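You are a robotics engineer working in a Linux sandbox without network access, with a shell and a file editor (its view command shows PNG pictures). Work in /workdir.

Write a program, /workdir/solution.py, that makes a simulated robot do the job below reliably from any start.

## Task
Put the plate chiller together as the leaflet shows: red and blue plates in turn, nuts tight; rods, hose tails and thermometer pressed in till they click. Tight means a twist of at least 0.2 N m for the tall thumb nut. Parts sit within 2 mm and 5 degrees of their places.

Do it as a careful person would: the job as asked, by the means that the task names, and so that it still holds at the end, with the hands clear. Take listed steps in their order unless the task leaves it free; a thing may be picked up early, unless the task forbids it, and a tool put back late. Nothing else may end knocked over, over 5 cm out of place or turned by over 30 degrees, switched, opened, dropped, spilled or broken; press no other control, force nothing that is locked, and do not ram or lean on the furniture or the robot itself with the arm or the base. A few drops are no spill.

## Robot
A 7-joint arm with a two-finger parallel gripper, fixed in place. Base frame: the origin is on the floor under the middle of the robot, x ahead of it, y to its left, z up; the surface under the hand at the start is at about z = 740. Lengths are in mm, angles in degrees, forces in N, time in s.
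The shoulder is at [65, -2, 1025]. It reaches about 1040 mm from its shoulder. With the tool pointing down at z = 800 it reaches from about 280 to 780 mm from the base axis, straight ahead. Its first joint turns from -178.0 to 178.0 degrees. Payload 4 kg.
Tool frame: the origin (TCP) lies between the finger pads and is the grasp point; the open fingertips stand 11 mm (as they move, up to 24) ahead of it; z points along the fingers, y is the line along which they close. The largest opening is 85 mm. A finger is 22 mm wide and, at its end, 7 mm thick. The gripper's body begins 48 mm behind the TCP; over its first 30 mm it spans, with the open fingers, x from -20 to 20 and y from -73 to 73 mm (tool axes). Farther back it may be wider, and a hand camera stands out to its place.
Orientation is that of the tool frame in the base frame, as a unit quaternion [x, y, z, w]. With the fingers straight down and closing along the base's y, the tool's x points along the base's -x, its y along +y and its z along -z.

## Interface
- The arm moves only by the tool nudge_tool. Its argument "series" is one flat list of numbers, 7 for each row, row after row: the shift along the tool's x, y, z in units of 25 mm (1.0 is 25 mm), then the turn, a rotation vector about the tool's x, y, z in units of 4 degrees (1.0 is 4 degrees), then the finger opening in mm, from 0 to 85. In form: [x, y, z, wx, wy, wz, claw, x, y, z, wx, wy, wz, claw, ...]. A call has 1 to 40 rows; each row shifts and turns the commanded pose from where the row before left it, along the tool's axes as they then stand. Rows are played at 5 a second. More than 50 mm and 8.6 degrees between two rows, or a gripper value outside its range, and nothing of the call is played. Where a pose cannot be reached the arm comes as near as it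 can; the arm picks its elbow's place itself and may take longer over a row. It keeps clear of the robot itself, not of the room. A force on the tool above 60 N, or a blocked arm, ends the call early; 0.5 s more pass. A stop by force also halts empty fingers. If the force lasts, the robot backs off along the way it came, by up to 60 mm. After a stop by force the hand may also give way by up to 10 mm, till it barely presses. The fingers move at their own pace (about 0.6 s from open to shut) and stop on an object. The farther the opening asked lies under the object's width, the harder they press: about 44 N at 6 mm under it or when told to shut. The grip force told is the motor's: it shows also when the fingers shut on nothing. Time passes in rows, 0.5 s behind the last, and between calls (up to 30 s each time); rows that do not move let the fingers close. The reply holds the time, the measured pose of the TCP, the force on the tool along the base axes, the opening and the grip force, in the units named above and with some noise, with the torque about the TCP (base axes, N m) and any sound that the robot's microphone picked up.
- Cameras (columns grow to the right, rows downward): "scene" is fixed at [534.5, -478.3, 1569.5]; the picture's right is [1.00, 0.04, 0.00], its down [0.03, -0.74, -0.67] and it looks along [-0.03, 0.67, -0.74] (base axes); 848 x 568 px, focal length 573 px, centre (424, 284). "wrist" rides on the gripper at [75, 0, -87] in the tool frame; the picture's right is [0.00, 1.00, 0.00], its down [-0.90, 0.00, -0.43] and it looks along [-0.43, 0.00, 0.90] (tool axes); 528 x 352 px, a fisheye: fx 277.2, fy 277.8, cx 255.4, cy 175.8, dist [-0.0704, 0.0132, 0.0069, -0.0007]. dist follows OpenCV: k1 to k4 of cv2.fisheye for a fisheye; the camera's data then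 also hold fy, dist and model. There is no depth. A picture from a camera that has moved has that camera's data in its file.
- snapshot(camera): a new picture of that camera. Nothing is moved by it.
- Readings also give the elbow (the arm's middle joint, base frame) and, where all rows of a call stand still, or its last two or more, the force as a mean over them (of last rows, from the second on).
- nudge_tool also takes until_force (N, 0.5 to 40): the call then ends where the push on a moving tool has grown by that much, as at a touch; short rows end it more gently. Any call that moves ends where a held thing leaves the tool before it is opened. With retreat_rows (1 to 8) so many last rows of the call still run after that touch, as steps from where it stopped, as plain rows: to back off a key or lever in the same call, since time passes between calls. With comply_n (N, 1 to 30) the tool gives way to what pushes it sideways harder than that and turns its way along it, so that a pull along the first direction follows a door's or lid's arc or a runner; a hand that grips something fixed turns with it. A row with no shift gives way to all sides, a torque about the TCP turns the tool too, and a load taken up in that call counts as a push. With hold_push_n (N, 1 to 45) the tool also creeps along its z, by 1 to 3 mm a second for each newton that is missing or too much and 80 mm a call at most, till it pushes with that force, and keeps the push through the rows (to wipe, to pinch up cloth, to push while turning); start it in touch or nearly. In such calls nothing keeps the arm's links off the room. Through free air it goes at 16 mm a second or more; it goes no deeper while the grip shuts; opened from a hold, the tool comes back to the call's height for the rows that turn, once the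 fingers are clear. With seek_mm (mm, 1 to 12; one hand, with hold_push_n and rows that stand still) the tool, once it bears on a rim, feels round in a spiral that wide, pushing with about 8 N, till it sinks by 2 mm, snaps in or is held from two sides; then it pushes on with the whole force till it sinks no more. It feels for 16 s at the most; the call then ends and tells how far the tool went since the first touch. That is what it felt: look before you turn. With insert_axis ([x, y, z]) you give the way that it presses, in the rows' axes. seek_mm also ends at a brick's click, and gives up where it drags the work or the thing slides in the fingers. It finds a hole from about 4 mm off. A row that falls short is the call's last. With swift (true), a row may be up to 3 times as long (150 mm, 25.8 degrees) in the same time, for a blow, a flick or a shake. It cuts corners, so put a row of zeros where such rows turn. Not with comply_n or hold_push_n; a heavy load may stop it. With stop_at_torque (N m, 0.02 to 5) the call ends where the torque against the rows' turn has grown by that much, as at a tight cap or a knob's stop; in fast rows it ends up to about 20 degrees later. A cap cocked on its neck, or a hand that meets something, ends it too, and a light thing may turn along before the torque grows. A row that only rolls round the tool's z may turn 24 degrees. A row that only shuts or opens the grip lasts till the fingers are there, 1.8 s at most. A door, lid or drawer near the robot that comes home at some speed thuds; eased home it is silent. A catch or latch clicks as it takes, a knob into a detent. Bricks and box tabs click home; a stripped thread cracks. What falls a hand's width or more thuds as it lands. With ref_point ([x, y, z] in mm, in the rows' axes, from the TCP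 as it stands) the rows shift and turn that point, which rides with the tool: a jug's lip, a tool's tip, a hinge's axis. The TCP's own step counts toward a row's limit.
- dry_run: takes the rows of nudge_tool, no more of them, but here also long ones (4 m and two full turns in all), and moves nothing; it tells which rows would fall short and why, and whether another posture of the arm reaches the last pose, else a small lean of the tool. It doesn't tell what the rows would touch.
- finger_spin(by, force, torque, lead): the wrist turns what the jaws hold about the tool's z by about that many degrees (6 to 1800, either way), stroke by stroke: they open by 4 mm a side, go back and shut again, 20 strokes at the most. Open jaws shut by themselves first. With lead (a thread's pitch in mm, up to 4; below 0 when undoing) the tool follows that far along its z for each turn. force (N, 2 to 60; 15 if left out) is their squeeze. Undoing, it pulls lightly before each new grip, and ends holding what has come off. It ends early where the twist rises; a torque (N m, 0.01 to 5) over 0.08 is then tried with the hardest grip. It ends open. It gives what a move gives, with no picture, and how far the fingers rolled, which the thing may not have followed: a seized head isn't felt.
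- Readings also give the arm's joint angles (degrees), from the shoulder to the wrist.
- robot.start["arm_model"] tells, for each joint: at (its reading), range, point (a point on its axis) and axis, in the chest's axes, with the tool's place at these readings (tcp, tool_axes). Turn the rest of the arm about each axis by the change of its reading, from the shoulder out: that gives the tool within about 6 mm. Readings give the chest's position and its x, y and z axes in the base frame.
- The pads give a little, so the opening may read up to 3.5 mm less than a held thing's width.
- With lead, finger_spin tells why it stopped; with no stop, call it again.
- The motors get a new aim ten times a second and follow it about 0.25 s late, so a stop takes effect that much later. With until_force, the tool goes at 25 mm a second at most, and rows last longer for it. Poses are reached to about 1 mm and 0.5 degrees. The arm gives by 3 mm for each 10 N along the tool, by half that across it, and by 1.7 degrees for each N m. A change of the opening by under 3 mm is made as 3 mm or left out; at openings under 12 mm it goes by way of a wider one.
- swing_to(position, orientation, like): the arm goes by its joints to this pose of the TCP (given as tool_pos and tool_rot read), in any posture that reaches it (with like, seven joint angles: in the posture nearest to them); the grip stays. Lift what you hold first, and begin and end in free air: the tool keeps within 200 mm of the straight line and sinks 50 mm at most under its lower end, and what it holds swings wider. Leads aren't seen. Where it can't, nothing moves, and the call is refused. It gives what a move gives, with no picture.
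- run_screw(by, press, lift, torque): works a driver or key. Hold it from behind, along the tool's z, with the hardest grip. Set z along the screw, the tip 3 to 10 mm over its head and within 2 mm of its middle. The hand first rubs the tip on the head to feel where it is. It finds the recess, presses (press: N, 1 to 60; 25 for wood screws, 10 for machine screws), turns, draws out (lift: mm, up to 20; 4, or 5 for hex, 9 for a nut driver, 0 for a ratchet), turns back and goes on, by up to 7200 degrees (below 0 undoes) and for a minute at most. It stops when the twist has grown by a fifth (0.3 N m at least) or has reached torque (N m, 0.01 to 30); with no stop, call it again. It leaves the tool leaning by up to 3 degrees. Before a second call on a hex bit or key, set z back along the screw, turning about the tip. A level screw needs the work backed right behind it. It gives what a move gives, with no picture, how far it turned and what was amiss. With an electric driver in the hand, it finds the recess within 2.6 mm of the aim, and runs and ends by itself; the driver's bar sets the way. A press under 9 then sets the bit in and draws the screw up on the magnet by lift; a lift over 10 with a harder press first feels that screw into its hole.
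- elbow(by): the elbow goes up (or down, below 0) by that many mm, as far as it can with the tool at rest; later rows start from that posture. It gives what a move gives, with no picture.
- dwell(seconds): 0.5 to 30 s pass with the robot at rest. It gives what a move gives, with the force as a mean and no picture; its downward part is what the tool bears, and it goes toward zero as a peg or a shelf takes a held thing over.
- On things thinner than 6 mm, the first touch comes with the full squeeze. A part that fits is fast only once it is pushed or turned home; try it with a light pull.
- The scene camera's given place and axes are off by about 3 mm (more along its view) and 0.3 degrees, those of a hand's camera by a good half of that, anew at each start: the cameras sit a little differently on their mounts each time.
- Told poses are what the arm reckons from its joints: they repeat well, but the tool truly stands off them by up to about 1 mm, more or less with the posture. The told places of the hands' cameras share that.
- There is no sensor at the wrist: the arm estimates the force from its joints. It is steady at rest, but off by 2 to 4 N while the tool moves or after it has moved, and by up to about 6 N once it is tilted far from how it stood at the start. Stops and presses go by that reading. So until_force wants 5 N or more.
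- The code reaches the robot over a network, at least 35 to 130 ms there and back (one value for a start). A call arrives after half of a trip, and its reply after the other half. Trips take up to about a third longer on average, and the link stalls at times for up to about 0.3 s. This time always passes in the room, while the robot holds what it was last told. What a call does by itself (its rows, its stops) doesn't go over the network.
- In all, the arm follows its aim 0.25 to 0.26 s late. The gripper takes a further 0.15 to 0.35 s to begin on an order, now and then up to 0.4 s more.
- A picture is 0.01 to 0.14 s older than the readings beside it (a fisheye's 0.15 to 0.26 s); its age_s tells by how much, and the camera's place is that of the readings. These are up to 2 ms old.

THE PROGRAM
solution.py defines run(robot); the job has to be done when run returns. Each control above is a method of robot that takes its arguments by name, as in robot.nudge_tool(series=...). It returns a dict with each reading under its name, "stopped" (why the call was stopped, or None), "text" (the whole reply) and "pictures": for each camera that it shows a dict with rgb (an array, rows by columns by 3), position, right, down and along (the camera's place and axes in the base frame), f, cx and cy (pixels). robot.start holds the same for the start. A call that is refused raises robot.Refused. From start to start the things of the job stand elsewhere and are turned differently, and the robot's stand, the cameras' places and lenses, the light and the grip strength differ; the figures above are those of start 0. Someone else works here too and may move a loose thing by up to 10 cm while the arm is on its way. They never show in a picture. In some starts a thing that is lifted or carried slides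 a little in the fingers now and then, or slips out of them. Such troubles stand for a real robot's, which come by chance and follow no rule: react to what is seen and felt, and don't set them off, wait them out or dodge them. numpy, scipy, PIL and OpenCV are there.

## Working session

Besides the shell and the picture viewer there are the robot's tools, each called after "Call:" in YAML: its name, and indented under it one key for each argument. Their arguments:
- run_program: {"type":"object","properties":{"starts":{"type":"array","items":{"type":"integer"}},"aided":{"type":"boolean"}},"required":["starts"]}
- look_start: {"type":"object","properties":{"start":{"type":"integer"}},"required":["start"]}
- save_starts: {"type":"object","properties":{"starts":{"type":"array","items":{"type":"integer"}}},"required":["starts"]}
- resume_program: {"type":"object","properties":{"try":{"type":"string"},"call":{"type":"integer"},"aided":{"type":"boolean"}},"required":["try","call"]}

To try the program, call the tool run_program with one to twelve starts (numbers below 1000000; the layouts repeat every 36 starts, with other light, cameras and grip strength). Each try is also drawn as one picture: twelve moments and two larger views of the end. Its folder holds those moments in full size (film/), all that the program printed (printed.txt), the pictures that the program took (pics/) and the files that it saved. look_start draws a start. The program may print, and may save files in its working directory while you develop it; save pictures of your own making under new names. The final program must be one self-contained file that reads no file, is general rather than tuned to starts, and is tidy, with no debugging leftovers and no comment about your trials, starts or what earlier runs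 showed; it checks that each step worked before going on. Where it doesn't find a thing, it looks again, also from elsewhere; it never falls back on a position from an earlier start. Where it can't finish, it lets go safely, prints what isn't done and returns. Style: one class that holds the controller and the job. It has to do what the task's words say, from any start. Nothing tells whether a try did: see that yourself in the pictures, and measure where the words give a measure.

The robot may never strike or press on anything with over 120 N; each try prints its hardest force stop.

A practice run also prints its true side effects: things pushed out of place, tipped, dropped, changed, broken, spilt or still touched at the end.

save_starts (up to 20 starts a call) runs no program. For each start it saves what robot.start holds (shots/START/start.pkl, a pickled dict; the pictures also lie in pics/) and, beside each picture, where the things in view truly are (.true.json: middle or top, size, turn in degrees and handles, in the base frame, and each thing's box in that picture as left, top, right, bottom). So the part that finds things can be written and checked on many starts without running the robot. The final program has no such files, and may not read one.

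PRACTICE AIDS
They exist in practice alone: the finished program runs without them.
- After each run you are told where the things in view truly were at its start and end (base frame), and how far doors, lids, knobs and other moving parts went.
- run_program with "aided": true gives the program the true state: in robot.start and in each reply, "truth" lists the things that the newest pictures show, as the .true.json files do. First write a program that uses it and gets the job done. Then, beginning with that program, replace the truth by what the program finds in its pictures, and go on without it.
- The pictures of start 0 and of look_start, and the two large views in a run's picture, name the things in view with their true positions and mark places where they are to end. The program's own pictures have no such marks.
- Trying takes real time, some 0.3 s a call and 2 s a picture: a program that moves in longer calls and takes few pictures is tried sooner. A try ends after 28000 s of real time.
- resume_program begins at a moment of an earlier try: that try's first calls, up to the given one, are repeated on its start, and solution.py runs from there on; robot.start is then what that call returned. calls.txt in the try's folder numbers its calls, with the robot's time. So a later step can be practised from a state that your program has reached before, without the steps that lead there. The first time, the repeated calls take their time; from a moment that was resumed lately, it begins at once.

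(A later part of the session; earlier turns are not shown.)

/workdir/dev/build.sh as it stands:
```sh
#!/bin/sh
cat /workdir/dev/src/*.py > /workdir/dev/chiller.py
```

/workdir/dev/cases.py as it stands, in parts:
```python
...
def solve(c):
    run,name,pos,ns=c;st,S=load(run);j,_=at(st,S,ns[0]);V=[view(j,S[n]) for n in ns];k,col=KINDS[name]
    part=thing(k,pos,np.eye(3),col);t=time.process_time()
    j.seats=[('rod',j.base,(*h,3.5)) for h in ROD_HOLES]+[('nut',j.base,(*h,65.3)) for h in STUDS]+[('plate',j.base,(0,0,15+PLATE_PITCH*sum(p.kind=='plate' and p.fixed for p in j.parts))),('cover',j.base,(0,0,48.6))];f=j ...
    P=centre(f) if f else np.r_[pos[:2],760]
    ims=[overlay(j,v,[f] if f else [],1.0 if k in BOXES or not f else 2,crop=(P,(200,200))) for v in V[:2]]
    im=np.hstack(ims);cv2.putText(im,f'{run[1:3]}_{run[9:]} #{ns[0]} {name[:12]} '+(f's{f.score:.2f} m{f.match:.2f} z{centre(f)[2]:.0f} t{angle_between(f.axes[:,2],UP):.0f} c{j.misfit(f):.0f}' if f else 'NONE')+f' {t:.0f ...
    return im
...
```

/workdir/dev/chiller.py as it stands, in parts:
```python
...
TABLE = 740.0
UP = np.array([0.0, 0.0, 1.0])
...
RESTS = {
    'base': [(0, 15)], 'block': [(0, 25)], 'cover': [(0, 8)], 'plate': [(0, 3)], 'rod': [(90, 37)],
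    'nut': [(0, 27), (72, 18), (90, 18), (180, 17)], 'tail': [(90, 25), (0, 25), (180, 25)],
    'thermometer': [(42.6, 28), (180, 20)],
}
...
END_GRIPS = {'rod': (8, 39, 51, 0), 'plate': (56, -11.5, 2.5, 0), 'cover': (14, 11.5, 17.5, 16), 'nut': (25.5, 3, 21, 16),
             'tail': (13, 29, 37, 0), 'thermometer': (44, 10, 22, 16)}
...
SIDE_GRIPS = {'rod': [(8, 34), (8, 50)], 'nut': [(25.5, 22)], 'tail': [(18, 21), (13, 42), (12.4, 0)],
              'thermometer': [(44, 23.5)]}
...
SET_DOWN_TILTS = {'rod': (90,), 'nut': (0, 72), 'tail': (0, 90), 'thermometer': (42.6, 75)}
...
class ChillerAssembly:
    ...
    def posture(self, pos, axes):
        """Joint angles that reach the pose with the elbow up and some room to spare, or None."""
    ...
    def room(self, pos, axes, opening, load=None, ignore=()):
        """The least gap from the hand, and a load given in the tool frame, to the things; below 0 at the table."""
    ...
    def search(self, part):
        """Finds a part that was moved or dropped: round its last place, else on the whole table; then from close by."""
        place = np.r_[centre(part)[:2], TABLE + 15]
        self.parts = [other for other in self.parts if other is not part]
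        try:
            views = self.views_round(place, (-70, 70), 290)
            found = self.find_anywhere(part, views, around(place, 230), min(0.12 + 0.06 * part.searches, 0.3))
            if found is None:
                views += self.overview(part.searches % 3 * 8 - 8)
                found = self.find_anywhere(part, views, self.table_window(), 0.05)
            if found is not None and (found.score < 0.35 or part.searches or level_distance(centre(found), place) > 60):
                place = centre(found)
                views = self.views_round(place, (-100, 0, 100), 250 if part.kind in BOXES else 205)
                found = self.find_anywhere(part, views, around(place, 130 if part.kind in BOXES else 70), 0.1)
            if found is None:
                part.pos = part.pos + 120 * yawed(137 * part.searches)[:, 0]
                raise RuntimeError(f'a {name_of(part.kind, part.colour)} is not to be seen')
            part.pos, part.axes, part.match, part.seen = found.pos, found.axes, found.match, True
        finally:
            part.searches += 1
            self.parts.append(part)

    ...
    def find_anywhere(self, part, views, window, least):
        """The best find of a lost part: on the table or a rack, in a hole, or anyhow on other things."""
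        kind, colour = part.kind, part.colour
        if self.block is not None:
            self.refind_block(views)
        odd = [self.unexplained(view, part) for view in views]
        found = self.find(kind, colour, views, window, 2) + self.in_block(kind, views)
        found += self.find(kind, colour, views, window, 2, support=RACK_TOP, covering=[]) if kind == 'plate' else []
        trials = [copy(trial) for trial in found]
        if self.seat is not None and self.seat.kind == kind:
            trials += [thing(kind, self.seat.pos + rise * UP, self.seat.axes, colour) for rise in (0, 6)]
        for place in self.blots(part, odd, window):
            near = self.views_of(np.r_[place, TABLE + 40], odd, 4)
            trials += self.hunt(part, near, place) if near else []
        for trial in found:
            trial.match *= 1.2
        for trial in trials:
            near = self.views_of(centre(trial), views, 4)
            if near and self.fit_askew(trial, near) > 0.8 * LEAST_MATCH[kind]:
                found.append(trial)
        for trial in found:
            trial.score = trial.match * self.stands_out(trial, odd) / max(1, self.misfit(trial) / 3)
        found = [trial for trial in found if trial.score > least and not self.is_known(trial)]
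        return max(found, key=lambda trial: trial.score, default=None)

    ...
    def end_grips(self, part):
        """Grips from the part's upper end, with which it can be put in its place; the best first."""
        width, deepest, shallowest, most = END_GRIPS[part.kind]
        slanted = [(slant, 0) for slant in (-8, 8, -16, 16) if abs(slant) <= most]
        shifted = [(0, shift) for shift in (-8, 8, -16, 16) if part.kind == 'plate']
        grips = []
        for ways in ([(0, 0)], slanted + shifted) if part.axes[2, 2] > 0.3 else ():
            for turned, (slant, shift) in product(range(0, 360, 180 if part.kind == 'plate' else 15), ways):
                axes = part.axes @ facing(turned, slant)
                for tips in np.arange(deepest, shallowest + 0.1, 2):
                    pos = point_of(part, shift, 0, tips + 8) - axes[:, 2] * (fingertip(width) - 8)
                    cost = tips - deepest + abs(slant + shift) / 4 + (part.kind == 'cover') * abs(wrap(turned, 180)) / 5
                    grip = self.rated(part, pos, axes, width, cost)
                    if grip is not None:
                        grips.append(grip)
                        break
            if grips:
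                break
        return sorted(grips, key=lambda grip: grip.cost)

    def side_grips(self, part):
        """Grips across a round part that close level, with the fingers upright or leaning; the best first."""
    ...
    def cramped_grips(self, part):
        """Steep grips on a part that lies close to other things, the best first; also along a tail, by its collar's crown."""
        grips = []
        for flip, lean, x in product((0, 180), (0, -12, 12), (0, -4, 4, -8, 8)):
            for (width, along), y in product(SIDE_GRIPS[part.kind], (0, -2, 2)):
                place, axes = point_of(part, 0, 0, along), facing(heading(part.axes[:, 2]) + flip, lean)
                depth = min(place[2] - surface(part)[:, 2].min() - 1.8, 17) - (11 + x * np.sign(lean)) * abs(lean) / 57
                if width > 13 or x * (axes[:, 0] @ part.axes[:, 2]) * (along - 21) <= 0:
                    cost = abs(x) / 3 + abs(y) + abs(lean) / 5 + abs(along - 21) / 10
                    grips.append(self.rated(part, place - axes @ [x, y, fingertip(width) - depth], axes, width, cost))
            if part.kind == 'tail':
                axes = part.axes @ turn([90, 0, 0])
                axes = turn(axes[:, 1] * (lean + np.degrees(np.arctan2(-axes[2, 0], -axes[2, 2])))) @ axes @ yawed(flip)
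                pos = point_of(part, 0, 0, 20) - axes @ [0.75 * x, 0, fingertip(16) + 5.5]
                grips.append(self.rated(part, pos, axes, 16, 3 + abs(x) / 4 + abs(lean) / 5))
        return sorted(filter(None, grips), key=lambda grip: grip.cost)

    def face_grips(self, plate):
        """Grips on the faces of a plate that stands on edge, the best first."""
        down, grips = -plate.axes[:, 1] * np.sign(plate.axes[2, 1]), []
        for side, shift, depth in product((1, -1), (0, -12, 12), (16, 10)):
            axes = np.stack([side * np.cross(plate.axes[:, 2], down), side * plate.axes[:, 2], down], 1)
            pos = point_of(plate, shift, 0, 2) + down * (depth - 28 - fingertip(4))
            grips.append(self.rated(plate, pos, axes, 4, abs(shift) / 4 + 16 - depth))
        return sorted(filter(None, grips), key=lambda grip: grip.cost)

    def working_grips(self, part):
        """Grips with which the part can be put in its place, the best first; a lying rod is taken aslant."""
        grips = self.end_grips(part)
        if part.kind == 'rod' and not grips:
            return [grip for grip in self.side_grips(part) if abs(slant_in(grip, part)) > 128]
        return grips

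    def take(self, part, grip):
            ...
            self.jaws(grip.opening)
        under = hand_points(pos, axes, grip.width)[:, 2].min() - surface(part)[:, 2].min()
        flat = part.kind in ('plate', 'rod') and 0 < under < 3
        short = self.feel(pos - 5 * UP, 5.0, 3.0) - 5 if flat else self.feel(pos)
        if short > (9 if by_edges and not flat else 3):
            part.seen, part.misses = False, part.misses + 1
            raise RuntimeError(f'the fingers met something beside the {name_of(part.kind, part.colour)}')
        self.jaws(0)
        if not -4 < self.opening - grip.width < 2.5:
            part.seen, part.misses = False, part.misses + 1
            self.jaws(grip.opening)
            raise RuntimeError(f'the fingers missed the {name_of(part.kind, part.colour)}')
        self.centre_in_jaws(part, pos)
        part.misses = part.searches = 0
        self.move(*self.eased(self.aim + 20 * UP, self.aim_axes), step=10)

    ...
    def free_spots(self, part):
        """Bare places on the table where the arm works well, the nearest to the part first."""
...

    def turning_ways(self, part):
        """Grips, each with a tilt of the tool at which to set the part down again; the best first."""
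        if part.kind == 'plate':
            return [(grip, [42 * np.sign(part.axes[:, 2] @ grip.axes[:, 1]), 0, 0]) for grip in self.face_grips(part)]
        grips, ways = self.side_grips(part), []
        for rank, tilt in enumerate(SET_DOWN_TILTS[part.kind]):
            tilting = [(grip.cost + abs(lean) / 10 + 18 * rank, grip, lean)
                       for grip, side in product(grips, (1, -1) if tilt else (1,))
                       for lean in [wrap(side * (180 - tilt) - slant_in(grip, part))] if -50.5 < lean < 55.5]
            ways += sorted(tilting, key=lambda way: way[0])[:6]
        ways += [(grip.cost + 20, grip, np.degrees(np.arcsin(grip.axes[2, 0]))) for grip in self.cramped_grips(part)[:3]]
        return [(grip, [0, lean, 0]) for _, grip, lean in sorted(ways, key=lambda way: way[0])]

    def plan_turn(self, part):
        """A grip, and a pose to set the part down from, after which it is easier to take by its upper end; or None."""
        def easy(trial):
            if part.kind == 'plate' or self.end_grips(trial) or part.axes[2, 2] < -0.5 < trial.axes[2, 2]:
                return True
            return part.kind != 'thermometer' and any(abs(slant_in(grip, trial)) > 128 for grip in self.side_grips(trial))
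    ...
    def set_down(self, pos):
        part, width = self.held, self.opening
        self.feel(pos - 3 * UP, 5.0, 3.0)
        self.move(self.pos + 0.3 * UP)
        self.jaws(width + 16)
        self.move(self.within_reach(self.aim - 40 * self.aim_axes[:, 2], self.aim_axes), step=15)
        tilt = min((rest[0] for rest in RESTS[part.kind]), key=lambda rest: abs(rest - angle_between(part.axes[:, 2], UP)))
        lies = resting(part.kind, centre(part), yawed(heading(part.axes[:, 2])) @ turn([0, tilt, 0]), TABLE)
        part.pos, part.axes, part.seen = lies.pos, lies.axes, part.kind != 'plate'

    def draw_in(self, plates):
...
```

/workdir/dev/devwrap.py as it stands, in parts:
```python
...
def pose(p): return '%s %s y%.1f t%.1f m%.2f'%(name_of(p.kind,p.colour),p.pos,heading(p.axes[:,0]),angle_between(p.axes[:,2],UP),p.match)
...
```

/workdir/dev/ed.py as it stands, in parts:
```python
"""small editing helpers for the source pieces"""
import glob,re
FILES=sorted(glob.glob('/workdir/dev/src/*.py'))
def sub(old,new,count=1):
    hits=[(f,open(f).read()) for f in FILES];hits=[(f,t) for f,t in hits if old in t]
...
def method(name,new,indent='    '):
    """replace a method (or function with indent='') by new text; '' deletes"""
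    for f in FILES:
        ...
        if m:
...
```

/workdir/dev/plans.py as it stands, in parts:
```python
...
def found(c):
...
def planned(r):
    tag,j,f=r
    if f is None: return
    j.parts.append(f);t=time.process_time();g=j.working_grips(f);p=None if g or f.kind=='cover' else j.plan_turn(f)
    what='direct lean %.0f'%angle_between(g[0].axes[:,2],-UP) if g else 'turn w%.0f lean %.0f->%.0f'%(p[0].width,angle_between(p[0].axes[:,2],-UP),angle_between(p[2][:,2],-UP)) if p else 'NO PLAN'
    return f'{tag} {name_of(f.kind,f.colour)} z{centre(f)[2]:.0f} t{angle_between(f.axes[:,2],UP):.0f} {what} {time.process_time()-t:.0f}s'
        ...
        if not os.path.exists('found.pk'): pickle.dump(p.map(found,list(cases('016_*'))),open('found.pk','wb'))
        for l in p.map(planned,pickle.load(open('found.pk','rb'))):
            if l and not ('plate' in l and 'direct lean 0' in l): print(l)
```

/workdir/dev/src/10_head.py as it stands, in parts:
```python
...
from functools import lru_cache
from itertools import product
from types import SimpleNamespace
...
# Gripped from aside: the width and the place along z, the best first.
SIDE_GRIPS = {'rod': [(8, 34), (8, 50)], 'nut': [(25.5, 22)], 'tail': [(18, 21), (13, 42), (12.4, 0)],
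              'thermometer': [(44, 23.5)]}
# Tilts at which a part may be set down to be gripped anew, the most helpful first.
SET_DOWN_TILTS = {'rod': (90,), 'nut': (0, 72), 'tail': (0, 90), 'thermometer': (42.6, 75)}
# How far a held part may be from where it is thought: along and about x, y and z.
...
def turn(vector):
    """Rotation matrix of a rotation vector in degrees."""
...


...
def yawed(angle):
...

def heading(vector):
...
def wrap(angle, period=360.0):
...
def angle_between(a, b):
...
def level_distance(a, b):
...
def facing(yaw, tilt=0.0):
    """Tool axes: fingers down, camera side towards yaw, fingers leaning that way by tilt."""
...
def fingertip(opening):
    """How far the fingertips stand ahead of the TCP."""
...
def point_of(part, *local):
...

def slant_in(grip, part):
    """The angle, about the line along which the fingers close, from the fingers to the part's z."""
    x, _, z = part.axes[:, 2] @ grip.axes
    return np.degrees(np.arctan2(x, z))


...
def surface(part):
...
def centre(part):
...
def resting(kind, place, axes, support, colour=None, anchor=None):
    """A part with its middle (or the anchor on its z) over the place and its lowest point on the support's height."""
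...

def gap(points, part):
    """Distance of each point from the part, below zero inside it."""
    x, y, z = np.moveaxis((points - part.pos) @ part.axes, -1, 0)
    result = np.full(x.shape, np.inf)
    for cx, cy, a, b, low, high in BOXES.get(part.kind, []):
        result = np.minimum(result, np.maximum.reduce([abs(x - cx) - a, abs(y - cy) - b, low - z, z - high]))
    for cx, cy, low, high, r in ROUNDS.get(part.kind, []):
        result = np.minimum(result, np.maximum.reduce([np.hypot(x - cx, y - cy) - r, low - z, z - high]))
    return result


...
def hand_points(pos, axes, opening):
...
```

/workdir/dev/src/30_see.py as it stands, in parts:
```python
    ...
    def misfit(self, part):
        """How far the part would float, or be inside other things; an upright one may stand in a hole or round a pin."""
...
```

```bash
kill -- -$(cat /tmp/bash_jobs.1000/327f6da8f2fe/pid); cd /workdir/dev; cat > /tmp/e.py <<'EOF'
import sys; sys.path.insert(0,'/workdir/dev')
from ed import *
method('plan_turn','''
    def set_down_poses(self, part, grip, tilt, spots):
        """The tool's poses, with room and reach, from which the part is let go on the table; each with the part's pose."""
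        at, held_axes = (part.pos - grip.pos) @ grip.axes, grip.axes.T @ part.axes
        load = (surface(part) - grip.pos) @ grip.axes
        for spot, turned in product(spots, (0, 30, -30, 60, -60, 90, -90, 135, -135, 180)):
            axes = facing(heading(grip.axes[:, 0]) + turned) @ turn(tilt)
            trial = resting(part.kind, spot, axes @ held_axes, TABLE, part.colour)
            pos = trial.pos - axes @ at
            fall = max(0, TABLE + 1.3 - hand_points(pos, axes, grip.width)[:, 2].min())
            if fall > (7 if part.axes[2, 2] < -0.5 else 0.5):
                return
            pos = pos + fall * UP
            joints = self.posture(pos, axes)
            if joints is not None and joints[3] < 128 and all(
                    self.room(pos + shift, axes, grip.width + 16, load) > (25 if part.kind == 'plate' else 10)
                    for shift in (0, 25 * UP, -40 * axes[:, 2])):
                yield pos, axes, trial

    def plan_turn(self, part):
        """A grip, and a pose to set the part down from, after which it is easier to take by its upper end; or None."""
        def easier(trial):
            if part.kind == 'plate' or self.end_grips(trial) or part.axes[2, 2] < -0.5 < trial.axes[2, 2]:
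                return True
            return part.kind != 'thermometer' and any(abs(slant_in(grip, trial)) > 128 for grip in self.side_grips(trial))

        ways, spots = self.turning_ways(part), self.free_spots(part)
        others, self.parts = self.parts, [other for other in self.parts if other is not part]
        try:
            for grip, tilt in ways:
                for pos, axes, trial in islice(self.set_down_poses(part, grip, tilt, spots), 25):
                    if easier(trial):
                        return grip, pos, axes
        finally:
            self.parts = others
        return None
''')
sub("from itertools import product","from itertools import islice, product")
EOF
python3 /tmp/e.py; sh build.sh; sed -i 's/p.map(planned,/p.imap(planned,/; s/print(l)$/print(l,flush=True)/' plans.py; time OMP_NUM_THREADS=1 timeout 500 python3 plans.py
```

```text
16_10 #28 red gasket plate z791 t100 turn w4 lean 10->42 0s
16_18 #11 guide rod z784 t4 direct lean 4 0s
16_18 #19 guide rod z744 t90 direct lean 40 1s
16_18 #25 guide rod z752 t73 direct lean 25 1s
16_18 #29 guide rod z759 t82 direct lean 30 1s
16_18 #45 red gasket plate z761 t3 direct lean 3 0s
16_18 #51 red gasket plate z761 t3 direct lean 3 0s
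16_18 #56 red gasket plate z761 t3 direct lean 3 0s
16_25 #11 guide rod z744 t90 turn w8 lean 0->0 2s
16_25 #53 thumb nut z754 t180 NO PLAN 2s
16_25 #66 thumb nut z752 t78 turn w26 lean 0->6 2s
16_25 #86 blue hose tail z749 t90 turn w18 lean 50->40 3s
16_25 #99 red hose tail z809 t91 turn w18 lean 45->46 4s
16_25 #107 red hose tail z749 t90 turn w18 lean 35->55 4s
16_25 #115 thermometer z762 t83 NO PLAN 1s
16_26 #44 thumb nut z753 t90 turn w26 lean 50->40 1s
16_26 #49 thumb nut z817 t154 NO PLAN 1s
16_26 #57 thumb nut z813 t179 NO PLAN 72s
16_26 #67 thumb nut z828 t23 direct lean 23 2s
16_26 #83 thumb nut z828 t17 direct lean 17 2s
16_27 #11 guide rod z760 t90 turn w8 lean 15->15 2s
16_27 #82 red hose tail z750 t80 turn w18 lean 25->55 2s
16_27 #91 blue hose tail z749 t90 turn w18 lean 40->50 4s
16_27 #103 thermometer z755 t180 NO PLAN 2s
16_28 #21 red gasket plate z792 t83 turn w4 lean 7->42 1s
16_3 #46 pressure plate z761 t10 direct lean 10 0s
16_3 #60 thumb nut z808 t69 turn w26 lean 15->54 11s
16_3 #76 red hose tail z749 t90 turn w18 lean 5->5 4s
16_30 #56 thumb nut z754 t180 NO PLAN 68s
16_32 #40 blue gasket plate z804 t12 direct lean 12 0s
16_32 #49 thumb nut z751 t72 turn w26 lean 35->37 1s
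16_32 #54 thumb nut z751 t72 direct lean 64 0s
16_32 #64 thumb nut z751 t72 direct lean 64 0s
16_32 #76 thumb nut z754 t63 direct lean 63 0s
16_33 #11 guide rod z744 t90 turn w8 lean 0->0 2s
16_33 #14 guide rod z758 t91 NO PLAN 2s
16_33 #19 guide rod z759 t90 NO PLAN 2s
16_33 #25 guide rod z757 t87 NO PLAN 2s
16_33 #61 blue gasket plate z784 t3 direct lean 3 0s
16_34 #11 guide rod z756 t116 NO PLAN 1s
16_34 #16 guide rod z756 t116 NO PLAN 1s
16_34 #27 guide rod z744 t90 direct lean 40 1s
16_34 #30 guide rod z744 t90 turn w8 lean 0->0 3s
16_34 #71 thumb nut z753 t82 NO PLAN 1s
16_34 #76 thumb nut z753 t90 NO PLAN 1s
16_34 #84 thumb nut z754 t94 NO PLAN 1s
16_34 #100 thumb nut z756 t95 NO PLAN 1s
16_34 #125 blue hose tail z749 t90 turn w12 lean 0->0 4s
16_6 #11 guide rod z757 t111 NO PLAN 55s
16_6 #19 guide rod z744 t90 turn w8 lean 0->0 3s
16_6 #24 guide rod z760 t93 turn w8 lean 12->12 4s
16_6 #40 red gasket plate z763 t4 direct lean 4 0s
16_6 #51 red gasket plate z772 t4 direct lean 4 0s
16_6 #59 red gasket plate z771 t5 direct lean 5 0s
16_6 #64 red gasket plate z772 t4 direct lean 4 0s
real	2m45.064s
user	4m41.017s
sys	0m0.553s
```

```bash
cd /workdir/dev; cat > /tmp/e.py <<'EOF'
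import sys; sys.path.insert(0,'/workdir/dev')
from ed import *
sub("SIDE_GRIPS = {'rod': [(8, 34), (8, 50)], 'nut': [(25.5, 22)],","SIDE_GRIPS = {'rod': [(8, 34), (8, 50), (8, 16)], 'nut': [(25.5, 22), (14, 5)],")
sub("'nut': (0, 72), 'tail': (0, 90), 'thermometer': (42.6, 75)}","'nut': (0, 85), 'tail': (0, 90), 'thermometer': (42.6, 70)}")
sub('''def gap(points, part):''','''def at_rest(part):
    """The pose that a part takes when it is let go just over the table."""
    tilt = min((rest[0] for rest in RESTS[part.kind]), key=lambda rest: abs(rest - angle_between(part.axes[:, 2], UP)))
    return resting(part.kind, centre(part), yawed(heading(part.axes[:, 2])) @ turn([0, tilt, 0]), TABLE, part.colour)


def gap(points, part):''')
method('rated','''
    def rated(self, part, pos, axes, width, cost, give=4.0):
        """The grip at that pose with the opening to come with, or None where there is no room or reach for it."""
        joints = self.posture(pos, axes) if axes[2, 2] < -0.49 else None
        if joints is None or gap(hand_points(pos, axes, width + 1), part).min() < -1.5:
            return None
        ignore = [part] + [other for other in self.parts if other.kind == 'rack' and part.kind == 'plate']
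        need = 1.5 + 1.5 * part.misses
        for spare in (3.5,) if width == END_GRIPS['plate'][0] else (16, 9, 7):
            room = self.room(pos, axes, width + spare, ignore=ignore)
            if room > need:
                room = min([room, self.room(pos, axes, width, ignore=ignore)]
                           + [self.room(pos - back * axes[:, 2], axes, width + spare, ignore=ignore) for back in (20, 45, 70)])
            if room > need:
                cost += 0.6 * max(0, 10 - room) + 0.5 * (16 - spare)
                cost += abs(joints[6]) / 50 + abs(joints[4]) / 40 + max(0, 30 - joints[5]) / 8
                return SimpleNamespace(pos=pos, axes=axes, width=width, opening=width + spare, give=give, cost=cost)
        return None
''')
method('side_grips','''
    def side_grips(self, part, least_slant=0):
        """Grips across a round part that close level, with the fingers upright or leaning; the best first."""
        level = abs(part.axes[2, 2]) > 0.98
        yaws = range(0, 360, 30) if level else heading(part.axes[:, 2]) + np.array([0, 180])
        leans = (-50, -45, -30, 0, 30, 45, 55, 60) if level else range(-50, 61, 5)
        grips, lowest = [], surface(part)[:, 2].min()
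        for (rank, (width, along)), yaw, lean in product(enumerate(SIDE_GRIPS[part.kind][:2]), yaws, leans):
            place, axes = point_of(part, 0, 0, along), facing(yaw, lean)
            if abs(slant_in(axes, part)) < least_slant:
                continue
            sin, cos = np.sin(np.radians(abs(lean))), np.cos(np.radians(lean))
            deepest = min(place[2] - lowest - 1.8, width / 2 + 3, 17)
            for depth in np.geomspace(deepest, min(0.7 * deepest, 2.5), 3):
                across = max(0, 11 - depth / (sin + cos)) * min(1, abs(lean) / 30)
                pos = place - axes @ [-np.sign(lean) * across, 0, fingertip(width) - (depth - (11 - across) * sin) / cos]
                grip = self.rated(part, pos, axes, width, abs(lean) / 10 + 2 * (deepest - depth) + 5 * rank)
                if grip is not None:
                    grips.append(grip)
                    break
        return sorted(grips, key=lambda grip: grip.cost)
''')
sub('''def slant_in(grip, part):
    """The angle, about the line along which the fingers close, from the fingers to the part's z."""
    x, _, z = part.axes[:, 2] @ grip.axes''','''def slant_in(tool, part):
    """The angle, about the line along which the fingers close, from the fingers to the part's z."""
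    x, _, z = part.axes[:, 2] @ tool''')
sub("return [grip for grip in self.side_grips(part) if abs(slant_in(grip, part)) > 128]","return self.side_grips(part, 128)")
sub('''                depth = min(place[2] - surface(part)[:, 2].min() - 1.8, 17) - (11 + x * np.sign(lean)) * abs(lean) / 57
                if width > 13 or x * (axes[:, 0] @ part.axes[:, 2]) * (along - 21) <= 0:
                    cost = abs(x) / 3 + abs(y) + abs(lean) / 5 + abs(along - 21) / 10
                    grips.append(self.rated(part, place - axes @ [x, y, fingertip(width) - depth], axes, width, cost))
''','''                depth = min(place[2] - lowest - 1.8, width / 2 + 3, 17) - (11 + x * np.sign(lean)) * abs(lean) / 57
                cost = abs(x) / 3 + abs(y) + abs(lean) / 5 + abs(along - 21) / 10
                pos = place - axes @ [x, y, fingertip(width) - depth]
                grips.append(self.rated(part, pos, axes, width, cost, held=pos + y * axes[:, 1]))
'''.replace(", held=pos + y * axes[:, 1]",""))
sub('''        grips = []
        for flip, lean, x in product''','''        grips, lowest = [], surface(part)[:, 2].min()
        for flip, lean, x in product''')
sub('''    def face_grips(self, plate):''','''    def rough_grips(self, part):
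        """Steep grips that close on a small part from any side, and may turn it; the best first."""
        grips, points = [], surface(part)
        for yaw, lean, shift, depth in product(range(0, 360, 15), (0, -15, 15), (0, -8, 8), (4, -8)):
            axes = facing(yaw, lean)
            tips = centre(part) + axes @ [shift, 0, depth]
            x, y, z = ((points - tips) @ axes).T
            between = y[(abs(x) < 11) & (z < -2)]
            if len(between) > 6 and np.ptp(between) < 55:
                width, pos = np.ptp(between), tips + axes[:, 1] * (between.min() + between.max()) / 2
                cost = abs(lean) / 5 + abs(shift) / 3 + width / 5 - depth
                grips.append(self.rated(part, pos - fingertip(width) * axes[:, 2], axes, width, cost, width - 1))
        return sorted(filter(None, grips), key=lambda grip: grip.cost)

    def face_grips(self, plate):''')
sub("if not -4 < self.opening - grip.width < 2.5:","if not -grip.give < self.opening - grip.width < 2.5:")
method('turning_ways','''
    def turning_ways(self, part):
        """Grips, each with a tilt of the tool at which to set the part down again; the best first."""
        def kept(grips):
            return [(grip.cost + 20, grip, np.degrees(np.arcsin(grip.axes[2, 0]))) for grip in grips[:3]]

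        if part.kind == 'plate':
            return [(grip, [42 * np.sign(part.axes[:, 2] @ grip.axes[:, 1]), 0, 0]) for grip in self.face_grips(part)]
        grips, ways = self.side_grips(part), kept(self.cramped_grips(part)) if part.axes[2, 2] > -0.98 else []
        for rank, tilt in enumerate(SET_DOWN_TILTS[part.kind]):
            tilting = [(grip.cost + abs(lean) / 10 + 18 * rank, grip, lean)
                       for grip, side in product(grips, (1, -1) if tilt else (1,))
                       for lean in [wrap(side * (180 - tilt) - slant_in(grip.axes, part))] if -50.5 < lean < 60.5]
            for width in {grip.width for grip in grips}:
                ways += sorted((way for way in tilting if way[1].width == width), key=lambda way: way[0])[:5]
        ways = sorted(ways or kept(self.rough_grips(part)), key=lambda way: way[0])
        return [(grip, [0, lean, 0]) for _, grip, lean in ways]
''')
sub("if fall > (7 if part.axes[2, 2] < -0.5 else 0.5):","if fall > (0.5 if trial.axes[2, 2] > 0.9 else 7):")
method('plan_turn','''
    def plan_turn(self, part):
        """A grip, and a pose to set the part down from, after which it is easier to take by its upper end; or None."""
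        ways, spots, plans = self.turning_ways(part), self.free_spots(part), []
        others, self.parts = self.parts, [other for other in self.parts if other is not part]
        try:
            for grip, tilt in ways:
                for pos, axes, trial in islice(self.set_down_poses(part, grip, tilt, spots), 20):
                    plans.append((grip, pos, axes))
                    if part.kind == 'plate' or self.end_grips(trial):
                        return plans[-1]
                    if part.kind != 'thermometer' and trial.axes[2, 2] > -0.5 and self.side_grips(trial, 128):
                        return plans[-1]
        finally:
            self.parts = others
        return plans[0] if plans else None
''')
sub("                yield pos, axes, trial\n","                yield pos, axes, at_rest(trial)\n")
sub('''        tilt = min((rest[0] for rest in RESTS[part.kind]), key=lambda rest: abs(rest - angle_between(part.axes[:, 2], UP)))
        lies = resting(part.kind, centre(part), yawed(heading(part.axes[:, 2])) @ turn([0, tilt, 0]), TABLE)
        part.pos, part.axes, part.seen = lies.pos, lies.axes, part.kind != 'plate'
''','''        lies = at_rest(part)
        part.seen = angle_between(lies.axes[:, 2], part.axes[:, 2]) < 4
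        part.pos, part.axes = lies.pos, lies.axes
''')
sub('''            part.pos, part.axes, part.match, part.seen = found.pos, found.axes, found.match, True
''','''            lift = 0 if found.axes[2, 2] > 0.97 else np.clip(self.contact(found)[1], 0, 3)
            part.pos, part.axes, part.match, part.seen = found.pos + lift * UP, found.axes, found.match, True
''')
method('misfit','''
    def contact(self, part):
        """How far the part would float, and how far be inside other things; an upright one may stand in a hole or round a pin."""
        points = surface(part)
        near = [other for other in self.parts if level_distance(other.pos, part.pos) < 300]
        gaps = np.min([points[:, 2] - TABLE] + [gap(points, other) for other in near], 0)
        floating = min([gaps.min()] + [gap(surface(other), part).min() for other in near])
        return floating, -np.percentile(gaps, 30 if part.axes[2, 2] > 0.97 else 0)
''')
sub("max(1, self.misfit(trial) / 3)","max(1, max(self.contact(trial)) / 3)")
EOF
python3 /tmp/e.py; sh build.sh; sed -i 's/j.misfit(f)/max(j.contact(f))/' cases.py
sed -i 's/    j.parts.append(f);t=/    f.pos=f.pos+(0 if f.axes[2,2]>.97 else np.clip(j.contact(f)[1],0,3))*UP;j.parts.append(f);t=/' plans.py;  time OMP_NUM_THREADS=1 timeout 550 python3 plans.py | grep -v "gasket plate.*direct"
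```

```text
16_10 #28 red gasket plate z791 t100 turn w4 lean 10->42 0s
16_18 #11 guide rod z784 t4 direct lean 4 0s
16_18 #19 guide rod z744 t90 direct lean 40 0s
16_18 #25 guide rod z754 t73 direct lean 25 0s
16_18 #29 guide rod z759 t82 direct lean 30 1s
16_25 #11 guide rod z744 t90 turn w8 lean 0->0 1s
16_25 #53 thumb nut z754 t180 turn w26 lean 45->50 4s
16_25 #66 thumb nut z752 t78 turn w26 lean 0->7 2s
16_25 #86 blue hose tail z749 t90 turn w18 lean 50->40 2s
16_25 #99 red hose tail z809 t91 turn w18 lean 45->46 5s
16_25 #107 red hose tail z749 t90 turn w18 lean 30->60 3s
16_25 #115 thermometer z762 t83 turn w44 lean 15->25 2s
16_26 #44 thumb nut z753 t90 turn w26 lean 50->40 2s
16_26 #49 thumb nut z817 t154 turn w14 lean 20->49 1s
16_26 #57 thumb nut z813 t179 turn w26 lean 45->49 3s
16_26 #67 thumb nut z828 t23 direct lean 23 1s
16_26 #83 thumb nut z828 t17 direct lean 17 1s
16_27 #11 guide rod z760 t90 turn w8 lean 15->15 2s
16_27 #82 red hose tail z751 t80 turn w18 lean 20->60 2s
16_27 #91 blue hose tail z749 t90 turn w18 lean 40->50 4s
16_27 #103 thermometer z755 t180 turn w44 lean 50->60 2s
16_28 #21 red gasket plate z793 t83 turn w4 lean 7->42 0s
16_3 #46 pressure plate z761 t10 direct lean 10 0s
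16_3 #60 thumb nut z810 t69 turn w26 lean 10->59 2s
16_3 #76 red hose tail z749 t90 turn w18 lean 5->5 2s
16_30 #56 thumb nut z754 t180 turn w26 lean 50->45 2s
16_32 #49 thumb nut z751 t72 turn w26 lean 35->37 2s
16_32 #54 thumb nut z751 t72 turn w26 lean 35->37 1s
16_32 #64 thumb nut z751 t72 turn w26 lean 35->37 2s
16_32 #76 thumb nut z754 t63 direct lean 48 0s
16_33 #11 guide rod z744 t90 turn w8 lean 0->0 2s
16_33 #14 guide rod z759 t91 turn w8 lean 0->1 4s
16_33 #19 guide rod z759 t90 NO PLAN 6s
16_33 #25 guide rod z759 t87 turn w8 lean 0->3 2s
16_34 #11 guide rod z758 t116 turn w8 lean 10->16 2s
16_34 #16 guide rod z758 t116 turn w8 lean 10->16 3s
16_34 #27 guide rod z744 t90 direct lean 40 0s
16_34 #30 guide rod z744 t90 turn w8 lean 0->0 3s
16_34 #71 thumb nut z753 t82 turn w31 lean 0->0 4s
16_34 #76 thumb nut z755 t90 turn w27 lean 0->0 3s
16_34 #84 thumb nut z755 t94 turn w31 lean 0->0 6s
16_34 #100 thumb nut z756 t95 turn w31 lean 0->0 4s
16_34 #125 blue hose tail z749 t90 turn w12 lean 0->0 2s
16_6 #11 guide rod z757 t111 turn w8 lean 5->16 2s
16_6 #19 guide rod z744 t90 turn w8 lean 0->0 3s
16_6 #24 guide rod z761 t93 turn w8 lean 15->18 4s
real	0m52.803s
user	1m40.979s
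sys	0m0.534s
```

```bash
cd /workdir/runs; for r in 016_start18 016_start25 016_start34 016_start6; do echo == $r; awk '/install \(.rod/{p=1} /install \(.plate/{p=0} p' $r/log.txt | grep -v "travel:\|find_anywhere" | cut -c1-175 | awk '/take guide rod.*lean (2|3|4|5)[0-9]/{n=24} n>0{print;n--}' | head -50; done
```

```text
== 016_start18
 273.5    take guide rod [632.9 298.4 744. ] y126.8 t90.0 m0.80 lean 45 open 24 cost 10.1
 280.9      swing: [28.8 53.2 -1.6 49.2  1.3 77.8 90.9]
 285.7     feel: short -0.3 at [595.5 347.1 785.4] e[-0.3 -0.9  0.2] ()
 286.8     confirm: #23 True guide rod [631.8 298.4 744. ] y126.5 t90.0 m0.45
 290.6          > [605.5 334.6 764.5] F [-2.5, 0.2, 0.1] g 24.4 ['stopped in row 9: touch']
 290.6     feel: short 3.0 at [605.5 334.6 764.5] e[-0.5  1.3  2.8] (5.0, 3.0)
 293.1    take: open 7.6 F48 at [-17.8  -0.   46.9]
 302.6      swing: [  1.5  48.2  -2.6  69.  -40.1  83.7 122.5]
 305.1       !! move the hand did not get where it was sent [564.5 230.7 827.3] [  0.8  57.9  -3.4  73.1 -41.4  73.2 132.3]
 310.4      swing: [  0.8  48.1  -3.9  69.1 -39.1  83.1 122.1]
 312.9       !! move the hand did not get where it was sent [565.5 228.3 825.6] [  0.8  58.2  -3.2  72.7 -41.1  73.5 131.9]
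 312.9  !! GIVEN UP rod the hand did not get where it was sent
 318.2  feel: short -0.1 at [617.8 205.5 782.9] e[-0.5 -0.5 -0.1] ()
 322.1  install ('rod', None)
 322.1    take guide rod [609.3 223.9 737. ] y113.8 t0.7 m0.45 lean 1 open 24 cost 0.0
 329.3     feel: short -0.2 at [608.3 224.8 848.1] e[-1.4 -0.5 -0.1] ()
 330.5     confirm: #24 False guide rod [609.3 223.9 737. ] y113.8 t0.7 m0.06
 330.5     !! take the guide rod is not where it was [608.4 224.7 848.4] [ 38.3  51.2  33.1  69.8 -27.   66.8  19.2]
 331.7    search guide rod [609.3 223.9 737. ] y113.8 t0.7 m0.06
 335.1       swing: [22.4 45.9 -0.3 64.1  0.9 70.6  1.1]
 351.4    search: #26 guide rod [588.7 285.5 744. ] y-70.4 t90.0 m0.81
 351.4    take guide rod [588.7 285.5 744. ] y-70.4 t90.0 m0.81 lean 50 open 24 cost 14.6
 363.1     feel: short -0.4 at [617.6 203.3 787.3] e[-0.4  0.1 -0.4] ()
 364.3     confirm: #27 True guide rod [590.6 286.6 744. ] y-71.6 t90.0 m0.56
 368.6          > [611.  226.  764.5] F [0.3, -1.6, -1.1] g 24.4 ['stopped in row 12: touch']
 368.6     feel: short 4.5 at [611.  226.  764.5] e[ 1.  -2.4  3.7] (5.0, 3.0)
 371.1    take: open 8.0 F48 at [-25.6  -0.   62.7]
 377.9     sight_hold: #28 at [-35.4  -0.3  74. ] m0.45 tilt 40.4
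 377.9      confirm: #28 True base [496.2 309.  740. ] y134.0 t0.0 m0.61
 380.4      feel: short -0.1 at [426.3 356.6 826.3] e[ 0.8  0.2 -0.1] (6.0, 4.0)
 381.4     feel_hold: at [-35.4  -0.3  74. ]
 383.3    line_up: miss [ -0.8   0.1 -15.8]
 385.1    feel: short 0.0 at [417.8 364.3 820.8] e[ 0.3 -0.6  0. ] (7.0, 3.0)
 393.3     feel: short 0.3 at [438.5 369.5 845.8] e[0.6 0.1 0.3] (7.0, 3.0)
 398.5     feel: short 0.5 at [438.3 369.5 823. ] e[0.4 0.1 0.5] (40.0, 1.0)
 399.6     !! press_home the guide rod did not click [437.9 369.6 864.1] [ 38.4  40.2 -10.   84.1   7.9  56.5 -36.1]
 401.9    search guide rod [437.9 369.4 743.5] y-46.0 t0.0 m0.45
 420.7       swing: [43.3 34.1 -0.4 77.3  0.  68.6 90.9]
 433.9       swing: [ 24.4  42.1   1.3  71.9  -0.9  66.3 -90.9]
 443.3    search: #32 guide rod [504.9 138.1 790.4] y-42.6 t88.5 m0.55
 443.3    take guide rod [504.9 138.1 790.4] y-42.6 t88.5 m0.55 lean 40 open 24 cost 5.3
 451.5      swing: [21.4 41.9  1.4 72.2 -1.  65.9 92.5]
 460.2     feel: short -0.6 at [546.2  98.1 834. ] e[-0.5  0.6 -0.2] ()
 461.3     confirm: #33 False guide rod [504.9 138.1 790.4] y-42.6 t88.5 m0.37
 461.3     !! take the guide rod is not where it was [546.4  97.8 834.1] [  7.2  61.1  25.5  62.9 -41.7  97.9 -22.1]
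 462.8    search guide rod [504.9 138.1 790.4] y-42.6 t88.5 m0.37
 465.8       swing: [ -3.9  55.   -0.1  59.2 -24.8  97.8 -36.5]
 484.7       swing: [11.5 28.7 -1.4 87.   0.4 64.3 90.4]
 498.0       swing: [ -5.7  22.7   1.4 107.6  -0.5  49.9 -91.6]
 507.4    search: #37 guide rod [548.5  42.8 753.5] y-140.0 t88.7 m0.52
== 016_start25
 171.1    take guide rod [550.1 166.  744. ] y-24.3 t90.0 m0.67 lean 40 open 24 cost 5.1
 176.4     feel: short -0.8 at [601.6 142.2 786.2] e[ 0.4  0.1 -0.8] ()
 177.4     confirm: #16 True guide rod [548.8 166.9 744. ] y-24.2 t90.0 m0.63
 180.9          > [588.2 149.1 765.5] F [-1.0, 0.0, 0.8] g 23.7 ['stopped in row 9: touch']
 180.9     feel: short 3.6 at [588.2 149.1 765.5] e[ 1.7 -0.8  3. ] (5.0, 3.0)
 183.2    take: open 7.7 F40 at [-19.7  -0.   45. ]
 189.1     sight_hold: #17 at [-19.7  -0.3  44.8] m0.48 tilt 50.2
 189.1      confirm: #17 True base [510.7 283.1 740. ] y135.0 t0.0 m0.68
 192.3           > [446.5 352.  800.1] F [2.1, 1.0, 2.7] g 7.7 ['stopped in row 7: touch']
 192.3      feel: short 9.4 at [446.5 352.  800.1] e[ 0.1 -1.7  9.4] (6.0, 4.0)
 193.1     feel_hold: at [-20.7  -0.3  45.7]
 194.8    line_up: miss [ -0.6  -0.  -14.9]
 196.1         > [439.  360.1 800.1] F [2.9, 1.3, 1.5] g 7.7 ['stopped in row 4: touch']
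 196.1    feel: short 13.5 at [439.  360.1 800.1] e[-0.3 -1.4 13.5] (7.0, 3.0)
 198.3         > [437.3 360.3 789.2] F [2.7, 0.9, 2.3] g 7.7 ['the tool went since the first touch: [-1.3, 0.0, -1.1]', 'heard: snap', 'stopped in row 8: it sank and bears aga
 198.3    press: 10 [437.3 360.3 789.2] F[2.7, 0.9, 2.3] clicked True
 202.0  install: done cpu 31 wall 451
== 016_start34
 323.1    take guide rod [632.3 319.4 744. ] y126.4 t90.0 m0.49 lean 50 open 24 cost 9.1
 329.6     feel: short -0.6 at [593.2 372.2 782.3] e[-0.  -0.2 -0.7] ()
 330.7     confirm: #25 True guide rod [632.9 319.7 744. ] y126.6 t90.0 m0.62
 334.1          > [604.6 357.5 763.8] F [-0.1, 0.2, -0.1] g 24.4 ['stopped in row 9: touch']
 334.1     feel: short 3.4 at [604.6 357.5 763.8] e[-1.3  1.3  3. ] (5.0, 3.0)
 336.4    take: open 7.6 F46 at [-15.4   0.   49.3]
 343.1          > [541.2 262.5 831.2] F [-2.6, 1.3, 21.4] g 7.6 ['heard: snap']
 345.8      swing: [  5.6  39.7  -2.4  82.4 -41.3  69.4 115.7]
 348.1       !! move the hand did not get where it was sent [542.  260.  828.4] [  4.1  50.6  -4.6  86.9 -44.9  58.1 127. ]
 353.4      swing: [  5.7  39.4  -2.2  82.8 -41.5  69.1 115.9]
 355.8       !! move the hand did not get where it was sent [542.  259.5 827. ] [  3.9  50.4  -4.8  87.5 -45.1  57.3 127.5]
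 355.8  !! GIVEN UP rod the hand did not get where it was sent
 361.1  feel: short 0.0 at [639.6 255.9 784.9] e[-0.2  0.2  0. ] ()
 364.9  install ('rod', None)
 364.9    take guide rod [634.7 274.9 737.1] y103.7 t0.5 m0.62 lean 0 open 24 cost 0.1
 371.1     feel: short 0.1 at [634.3 276.4 848.5] e[-0.6  0.6  0.1] ()
 372.2     confirm: #26 False guide rod [634.7 274.9 737.1] y103.7 t0.5 m0.09
 372.2     !! take the guide rod is not where it was [634.5 276.4 849. ] [ 37.8  56.4  30.   56.6 -25.5  72.7  17. ]
 373.3    search guide rod [634.7 274.9 737.1] y103.7 t0.5 m0.09
 376.5       swing: [25.6 52.4  0.1 50.9  0.  77.1  3. ]
 392.1    search: #28 guide rod [621.5 329.8 744. ] y-76.2 t90.0 m0.72
 392.1    take guide rod [621.5 329.8 744. ] y-76.2 t90.0 m0.72 lean 40 open 24 cost 7.6
 404.6     feel: short 0.1 at [635.3 273.8 787.3] e[-0.   0.1  0.3] ()
 405.6     confirm: #29 True guide rod [621.5 331.6 744. ] y-76.0 t90.0 m0.67
 409.1          > [631.9 289.8 765.6] F [0.4, -0.7, 0.4] g 24.0 ['stopped in row 9: touch']
 409.1     feel: short 3.6 at [631.9 289.8 765.6] e[ 0.4 -1.7  3.1] (5.0, 3.0)
 411.4    take: open 7.6 F46 at [-19.    0.   44.5]
 413.1          > [596.  312.1 881.4] F [0.6, 0.1, 1.0] g 0.0 ['heard: thud', 'stopped in row 5: the held thing left the tool']
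 413.1       !! send the guide rod slipped out of the fingers [596.  312.1 881.4] [ 17.3  54.1   5.8  60.  -37.4  76.8 -75.3]
 415.2    search guide rod [581.8 349.2 853.8] y-104.1 t81.9 m0.67
 429.0    search: #31 guide rod [615.8 221.7 744. ] y112.3 t90.0 m0.76
 429.0    plan_turn: to [653.7 240.3 766.1] lean 0 width 8 cpu 68
 429.0    take guide rod [615.8 221.7 744. ] y112.3 t90.0 m0.76 lean 0 open 24 cost 8.8
 436.9     feel: short 0.3 at [595.  271.2 784.6] e[-0.3 -0.5  0.3] ()
 438.0     confirm: #32 True guide rod [616.4 222.1 744. ] y112.8 t90.0 m0.53
 441.0          > [595.6 272.  764. ] F [0.4, 1.3, 2.3] g 23.6 ['stopped in row 7: touch']
 441.0     feel: short 2.9 at [595.6 272.  764. ] e[0.1 0.1 2.9] (5.0, 3.0)
 443.4    take: open 7.6 F46 at [-54.1  -0.   20.5]
 447.3    feel: short 1.3 at [653.6 240.6 764.4] e[-0.1  0.3  1.3] (5.0, 3.0)
 450.6    take guide rod [674.2 190.6 744. ] y112.4 t90.0 m0.53 lean 40 open 24 cost 7.1
 456.9     feel: short -0.0 at [652.2 243.6 787.3] e[ 0.  -0.4  0.3] ()
 457.9     confirm: #33 True guide rod [674.4 192.1 744. ] y112.3 t90.0 m0.60
 461.5          > [658.4 231.4 765.4] F [0.7, 0.4, -0.2] g 23.6 ['stopped in row 9: touch']
 461.5     feel: short 3.1 at [658.4 231.4 765.4] e[-0.3  1.1  2.9] (5.0, 3.0)
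 463.8    take: open 7.6 F46 at [-19.3  -0.   44.7]
 475.3     sight_hold: #34 at [-21.1   0.4  46.9] m0.64 tilt 49.7
 475.3      confirm: #34 True base [479.1 338.2 740. ] y134.0 t0.0 m0.59
 478.3           > [416.5 409.5 801.1] F [-0.3, -0.3, 3.2] g 7.6 ['stopped in row 6: touch']
 478.3      feel: short 8.2 at [416.5 409.5 801.1] e[-0.2  0.   8.2] (6.0, 4.0)
 479.1     feel_hold: at [-20.9   0.4  46.7]
== 016_start6
 193.5    take guide rod [588.  302.6 744. ] y-137.4 t90.0 m0.34 lean 40 open 24 cost 12.2
 199.7     feel: short -0.9 at [545.7 264.7 786.6] e[ 0.3  1.1 -0.4] ()
 200.8     confirm: #18 False guide rod [588.  302.6 744. ] y-137.4 t90.0 m0.22
 200.8     !! take the guide rod is not where it was [545.8 264.4 786.8] [ -5.4  51.3 -37.3 121.8 -19.9 -24.6  52.8]
 202.9    search guide rod [588.  302.6 744. ] y-137.4 t90.0 m0.22
 209.8       swing: [ 18.4  27.   -3.  119.8  70.3 -13.5 -52.3]
 221.1       swing: [ 29.   40.   -0.9  66.5   0.7  73.4 -90.7]
 230.3    search: #20 guide rod [534.3 246.3 744. ] y41.7 t90.0 m0.73
 230.3    plan_turn: to [531.8 251.1 766.1] lean 0 width 8 cpu 40
 230.3    take guide rod [534.3 246.3 744. ] y41.7 t90.0 m0.73 lean 0 open 24 cost 0.3
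 240.1      swing: [27.9 40.1 -0.9 66.3  0.7 73.6 90.2]
 246.6     feel: short 0.0 at [559.8 268.7 784.3] e[ 0.1 -0.3  0. ] ()
 247.7     confirm: #21 True guide rod [535.2 246.2 744. ] y41.7 t90.0 m0.71
 250.5     feel: short 2.9 at [560.8 268.9 764. ] e[0.2 0.1 2.9] (5.0, 3.0)
 252.8    take: open 7.6 F43 at [-35.   -0.   20.1]
 258.2    feel: short 1.0 at [531.8 251.3 764.1] e[0.  0.2 1. ] (5.0, 3.0)
 261.4    take guide rod [498.6 262.5 744. ] y-18.5 t90.0 m0.71 lean 40 open 24 cost 5.2
 266.2      swing: [ 28.1  37.8   0.3  80.4  -0.2  61.9 -46.2]
 270.3     feel: short -0.1 at [553.2 244.5 787.1] e[-0.1  0.4  0.1] ()
 271.3     confirm: #22 True guide rod [498.1 263.2 744. ] y-18.3 t90.0 m0.62
 274.8          > [538.9 249.5 765.6] F [0.4, 0.3, 4.1] g 23.2 ['stopped in row 9: touch']
 274.8     feel: short 3.5 at [538.9 249.5 765.6] e[ 1.5 -0.7  3.1] (5.0, 3.0)
 277.2    take: open 7.6 F43 at [-19.   -0.   44.4]
 283.5     sight_hold: #23 at [-18.9  -0.2  44.3] m0.61 tilt 50.3
 283.5      confirm: #23 True base [483.8 397.6 740. ] y132.3 t0.0 m0.65
 286.7           > [423.4 469.4 796.9] F [2.9, 2.6, 0.7] g 7.6 ['stopped in row 7: touch']
 286.7      feel: short 7.2 at [423.4 469.4 796.9] e[ 0.5 -0.2  7.2] (6.0, 4.0)
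 287.5     feel_hold: at [-18.1  -0.2  43.6]
 289.3    line_up: miss [ -0.3  -0.5 -15. ]
 290.8         > [415.9 479.  796.8] F [1.4, 3.9, 0.6] g 7.6 ['stopped in row 5: touch']
 290.8    feel: short 13.5 at [415.9 479.  796.8] e[ 0.5  0.2 13.5] (7.0, 3.0)
 308.0         > [417.2 482.5 793.6] F [-0.8, 1.3, 7.6] g 8.1 ['the tool went since the first touch: [1.6, 3.5, -3.1]']
 308.0    press: 10 [417.2 482.5 793.6] F[-0.8, 1.3, 7.6] clicked False
 317.3     feel: short -0.7 at [427.6 459.4 844.8] e[ 0.3 -0.3 -0.7] (7.0, 3.0)
 322.4     feel: short 0.2 at [427.4 458.8 822.7] e[ 0.1 -0.9  0.2] (40.0, 1.0)
 323.4     !! press_home the guide rod did not click [427.6 458.4 863.4] [  55.5   46.7    8.6   70.    -6.9   63.8 -103.5]
 325.5    search guide rod [427.3 459.7 743.5] y-47.7 t0.0 m0.61
 344.8       swing: [50.5 42.5 -0.9 61.6  0.9 76.  89.9]
 357.6       swing: [ 33.5  44.8   0.9  64.5  -0.6  70.9 -91.1]
 366.8    search: #27 guide rod [458.8 187.2 744.6] y140.4 t89.2 m0.58
 494.2    take guide rod [756.  112.6 788.9] y155.9 t89.7 m0.55 lean 40 open 24 cost 7.5
 503.4      swing: [-2.1 48.2 -1.4 58.8  1.  73.2 90.9]
 509.3     feel: short -0.0 at [702.2 133.9 832.1] e[-0.1 -0.4  0. ] ()
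 510.4     confirm: #36 False guide rod [756.  112.6 788.9] y155.9 t89.7 m0.23
 510.4     !! take the guide rod is not where it was [702.1 134.1 832.2] [38.1 47.9 22.2 95.2 49.9 16.8 85.8]
 510.4  !! GIVEN UP rod the guide rod is not where it was
```

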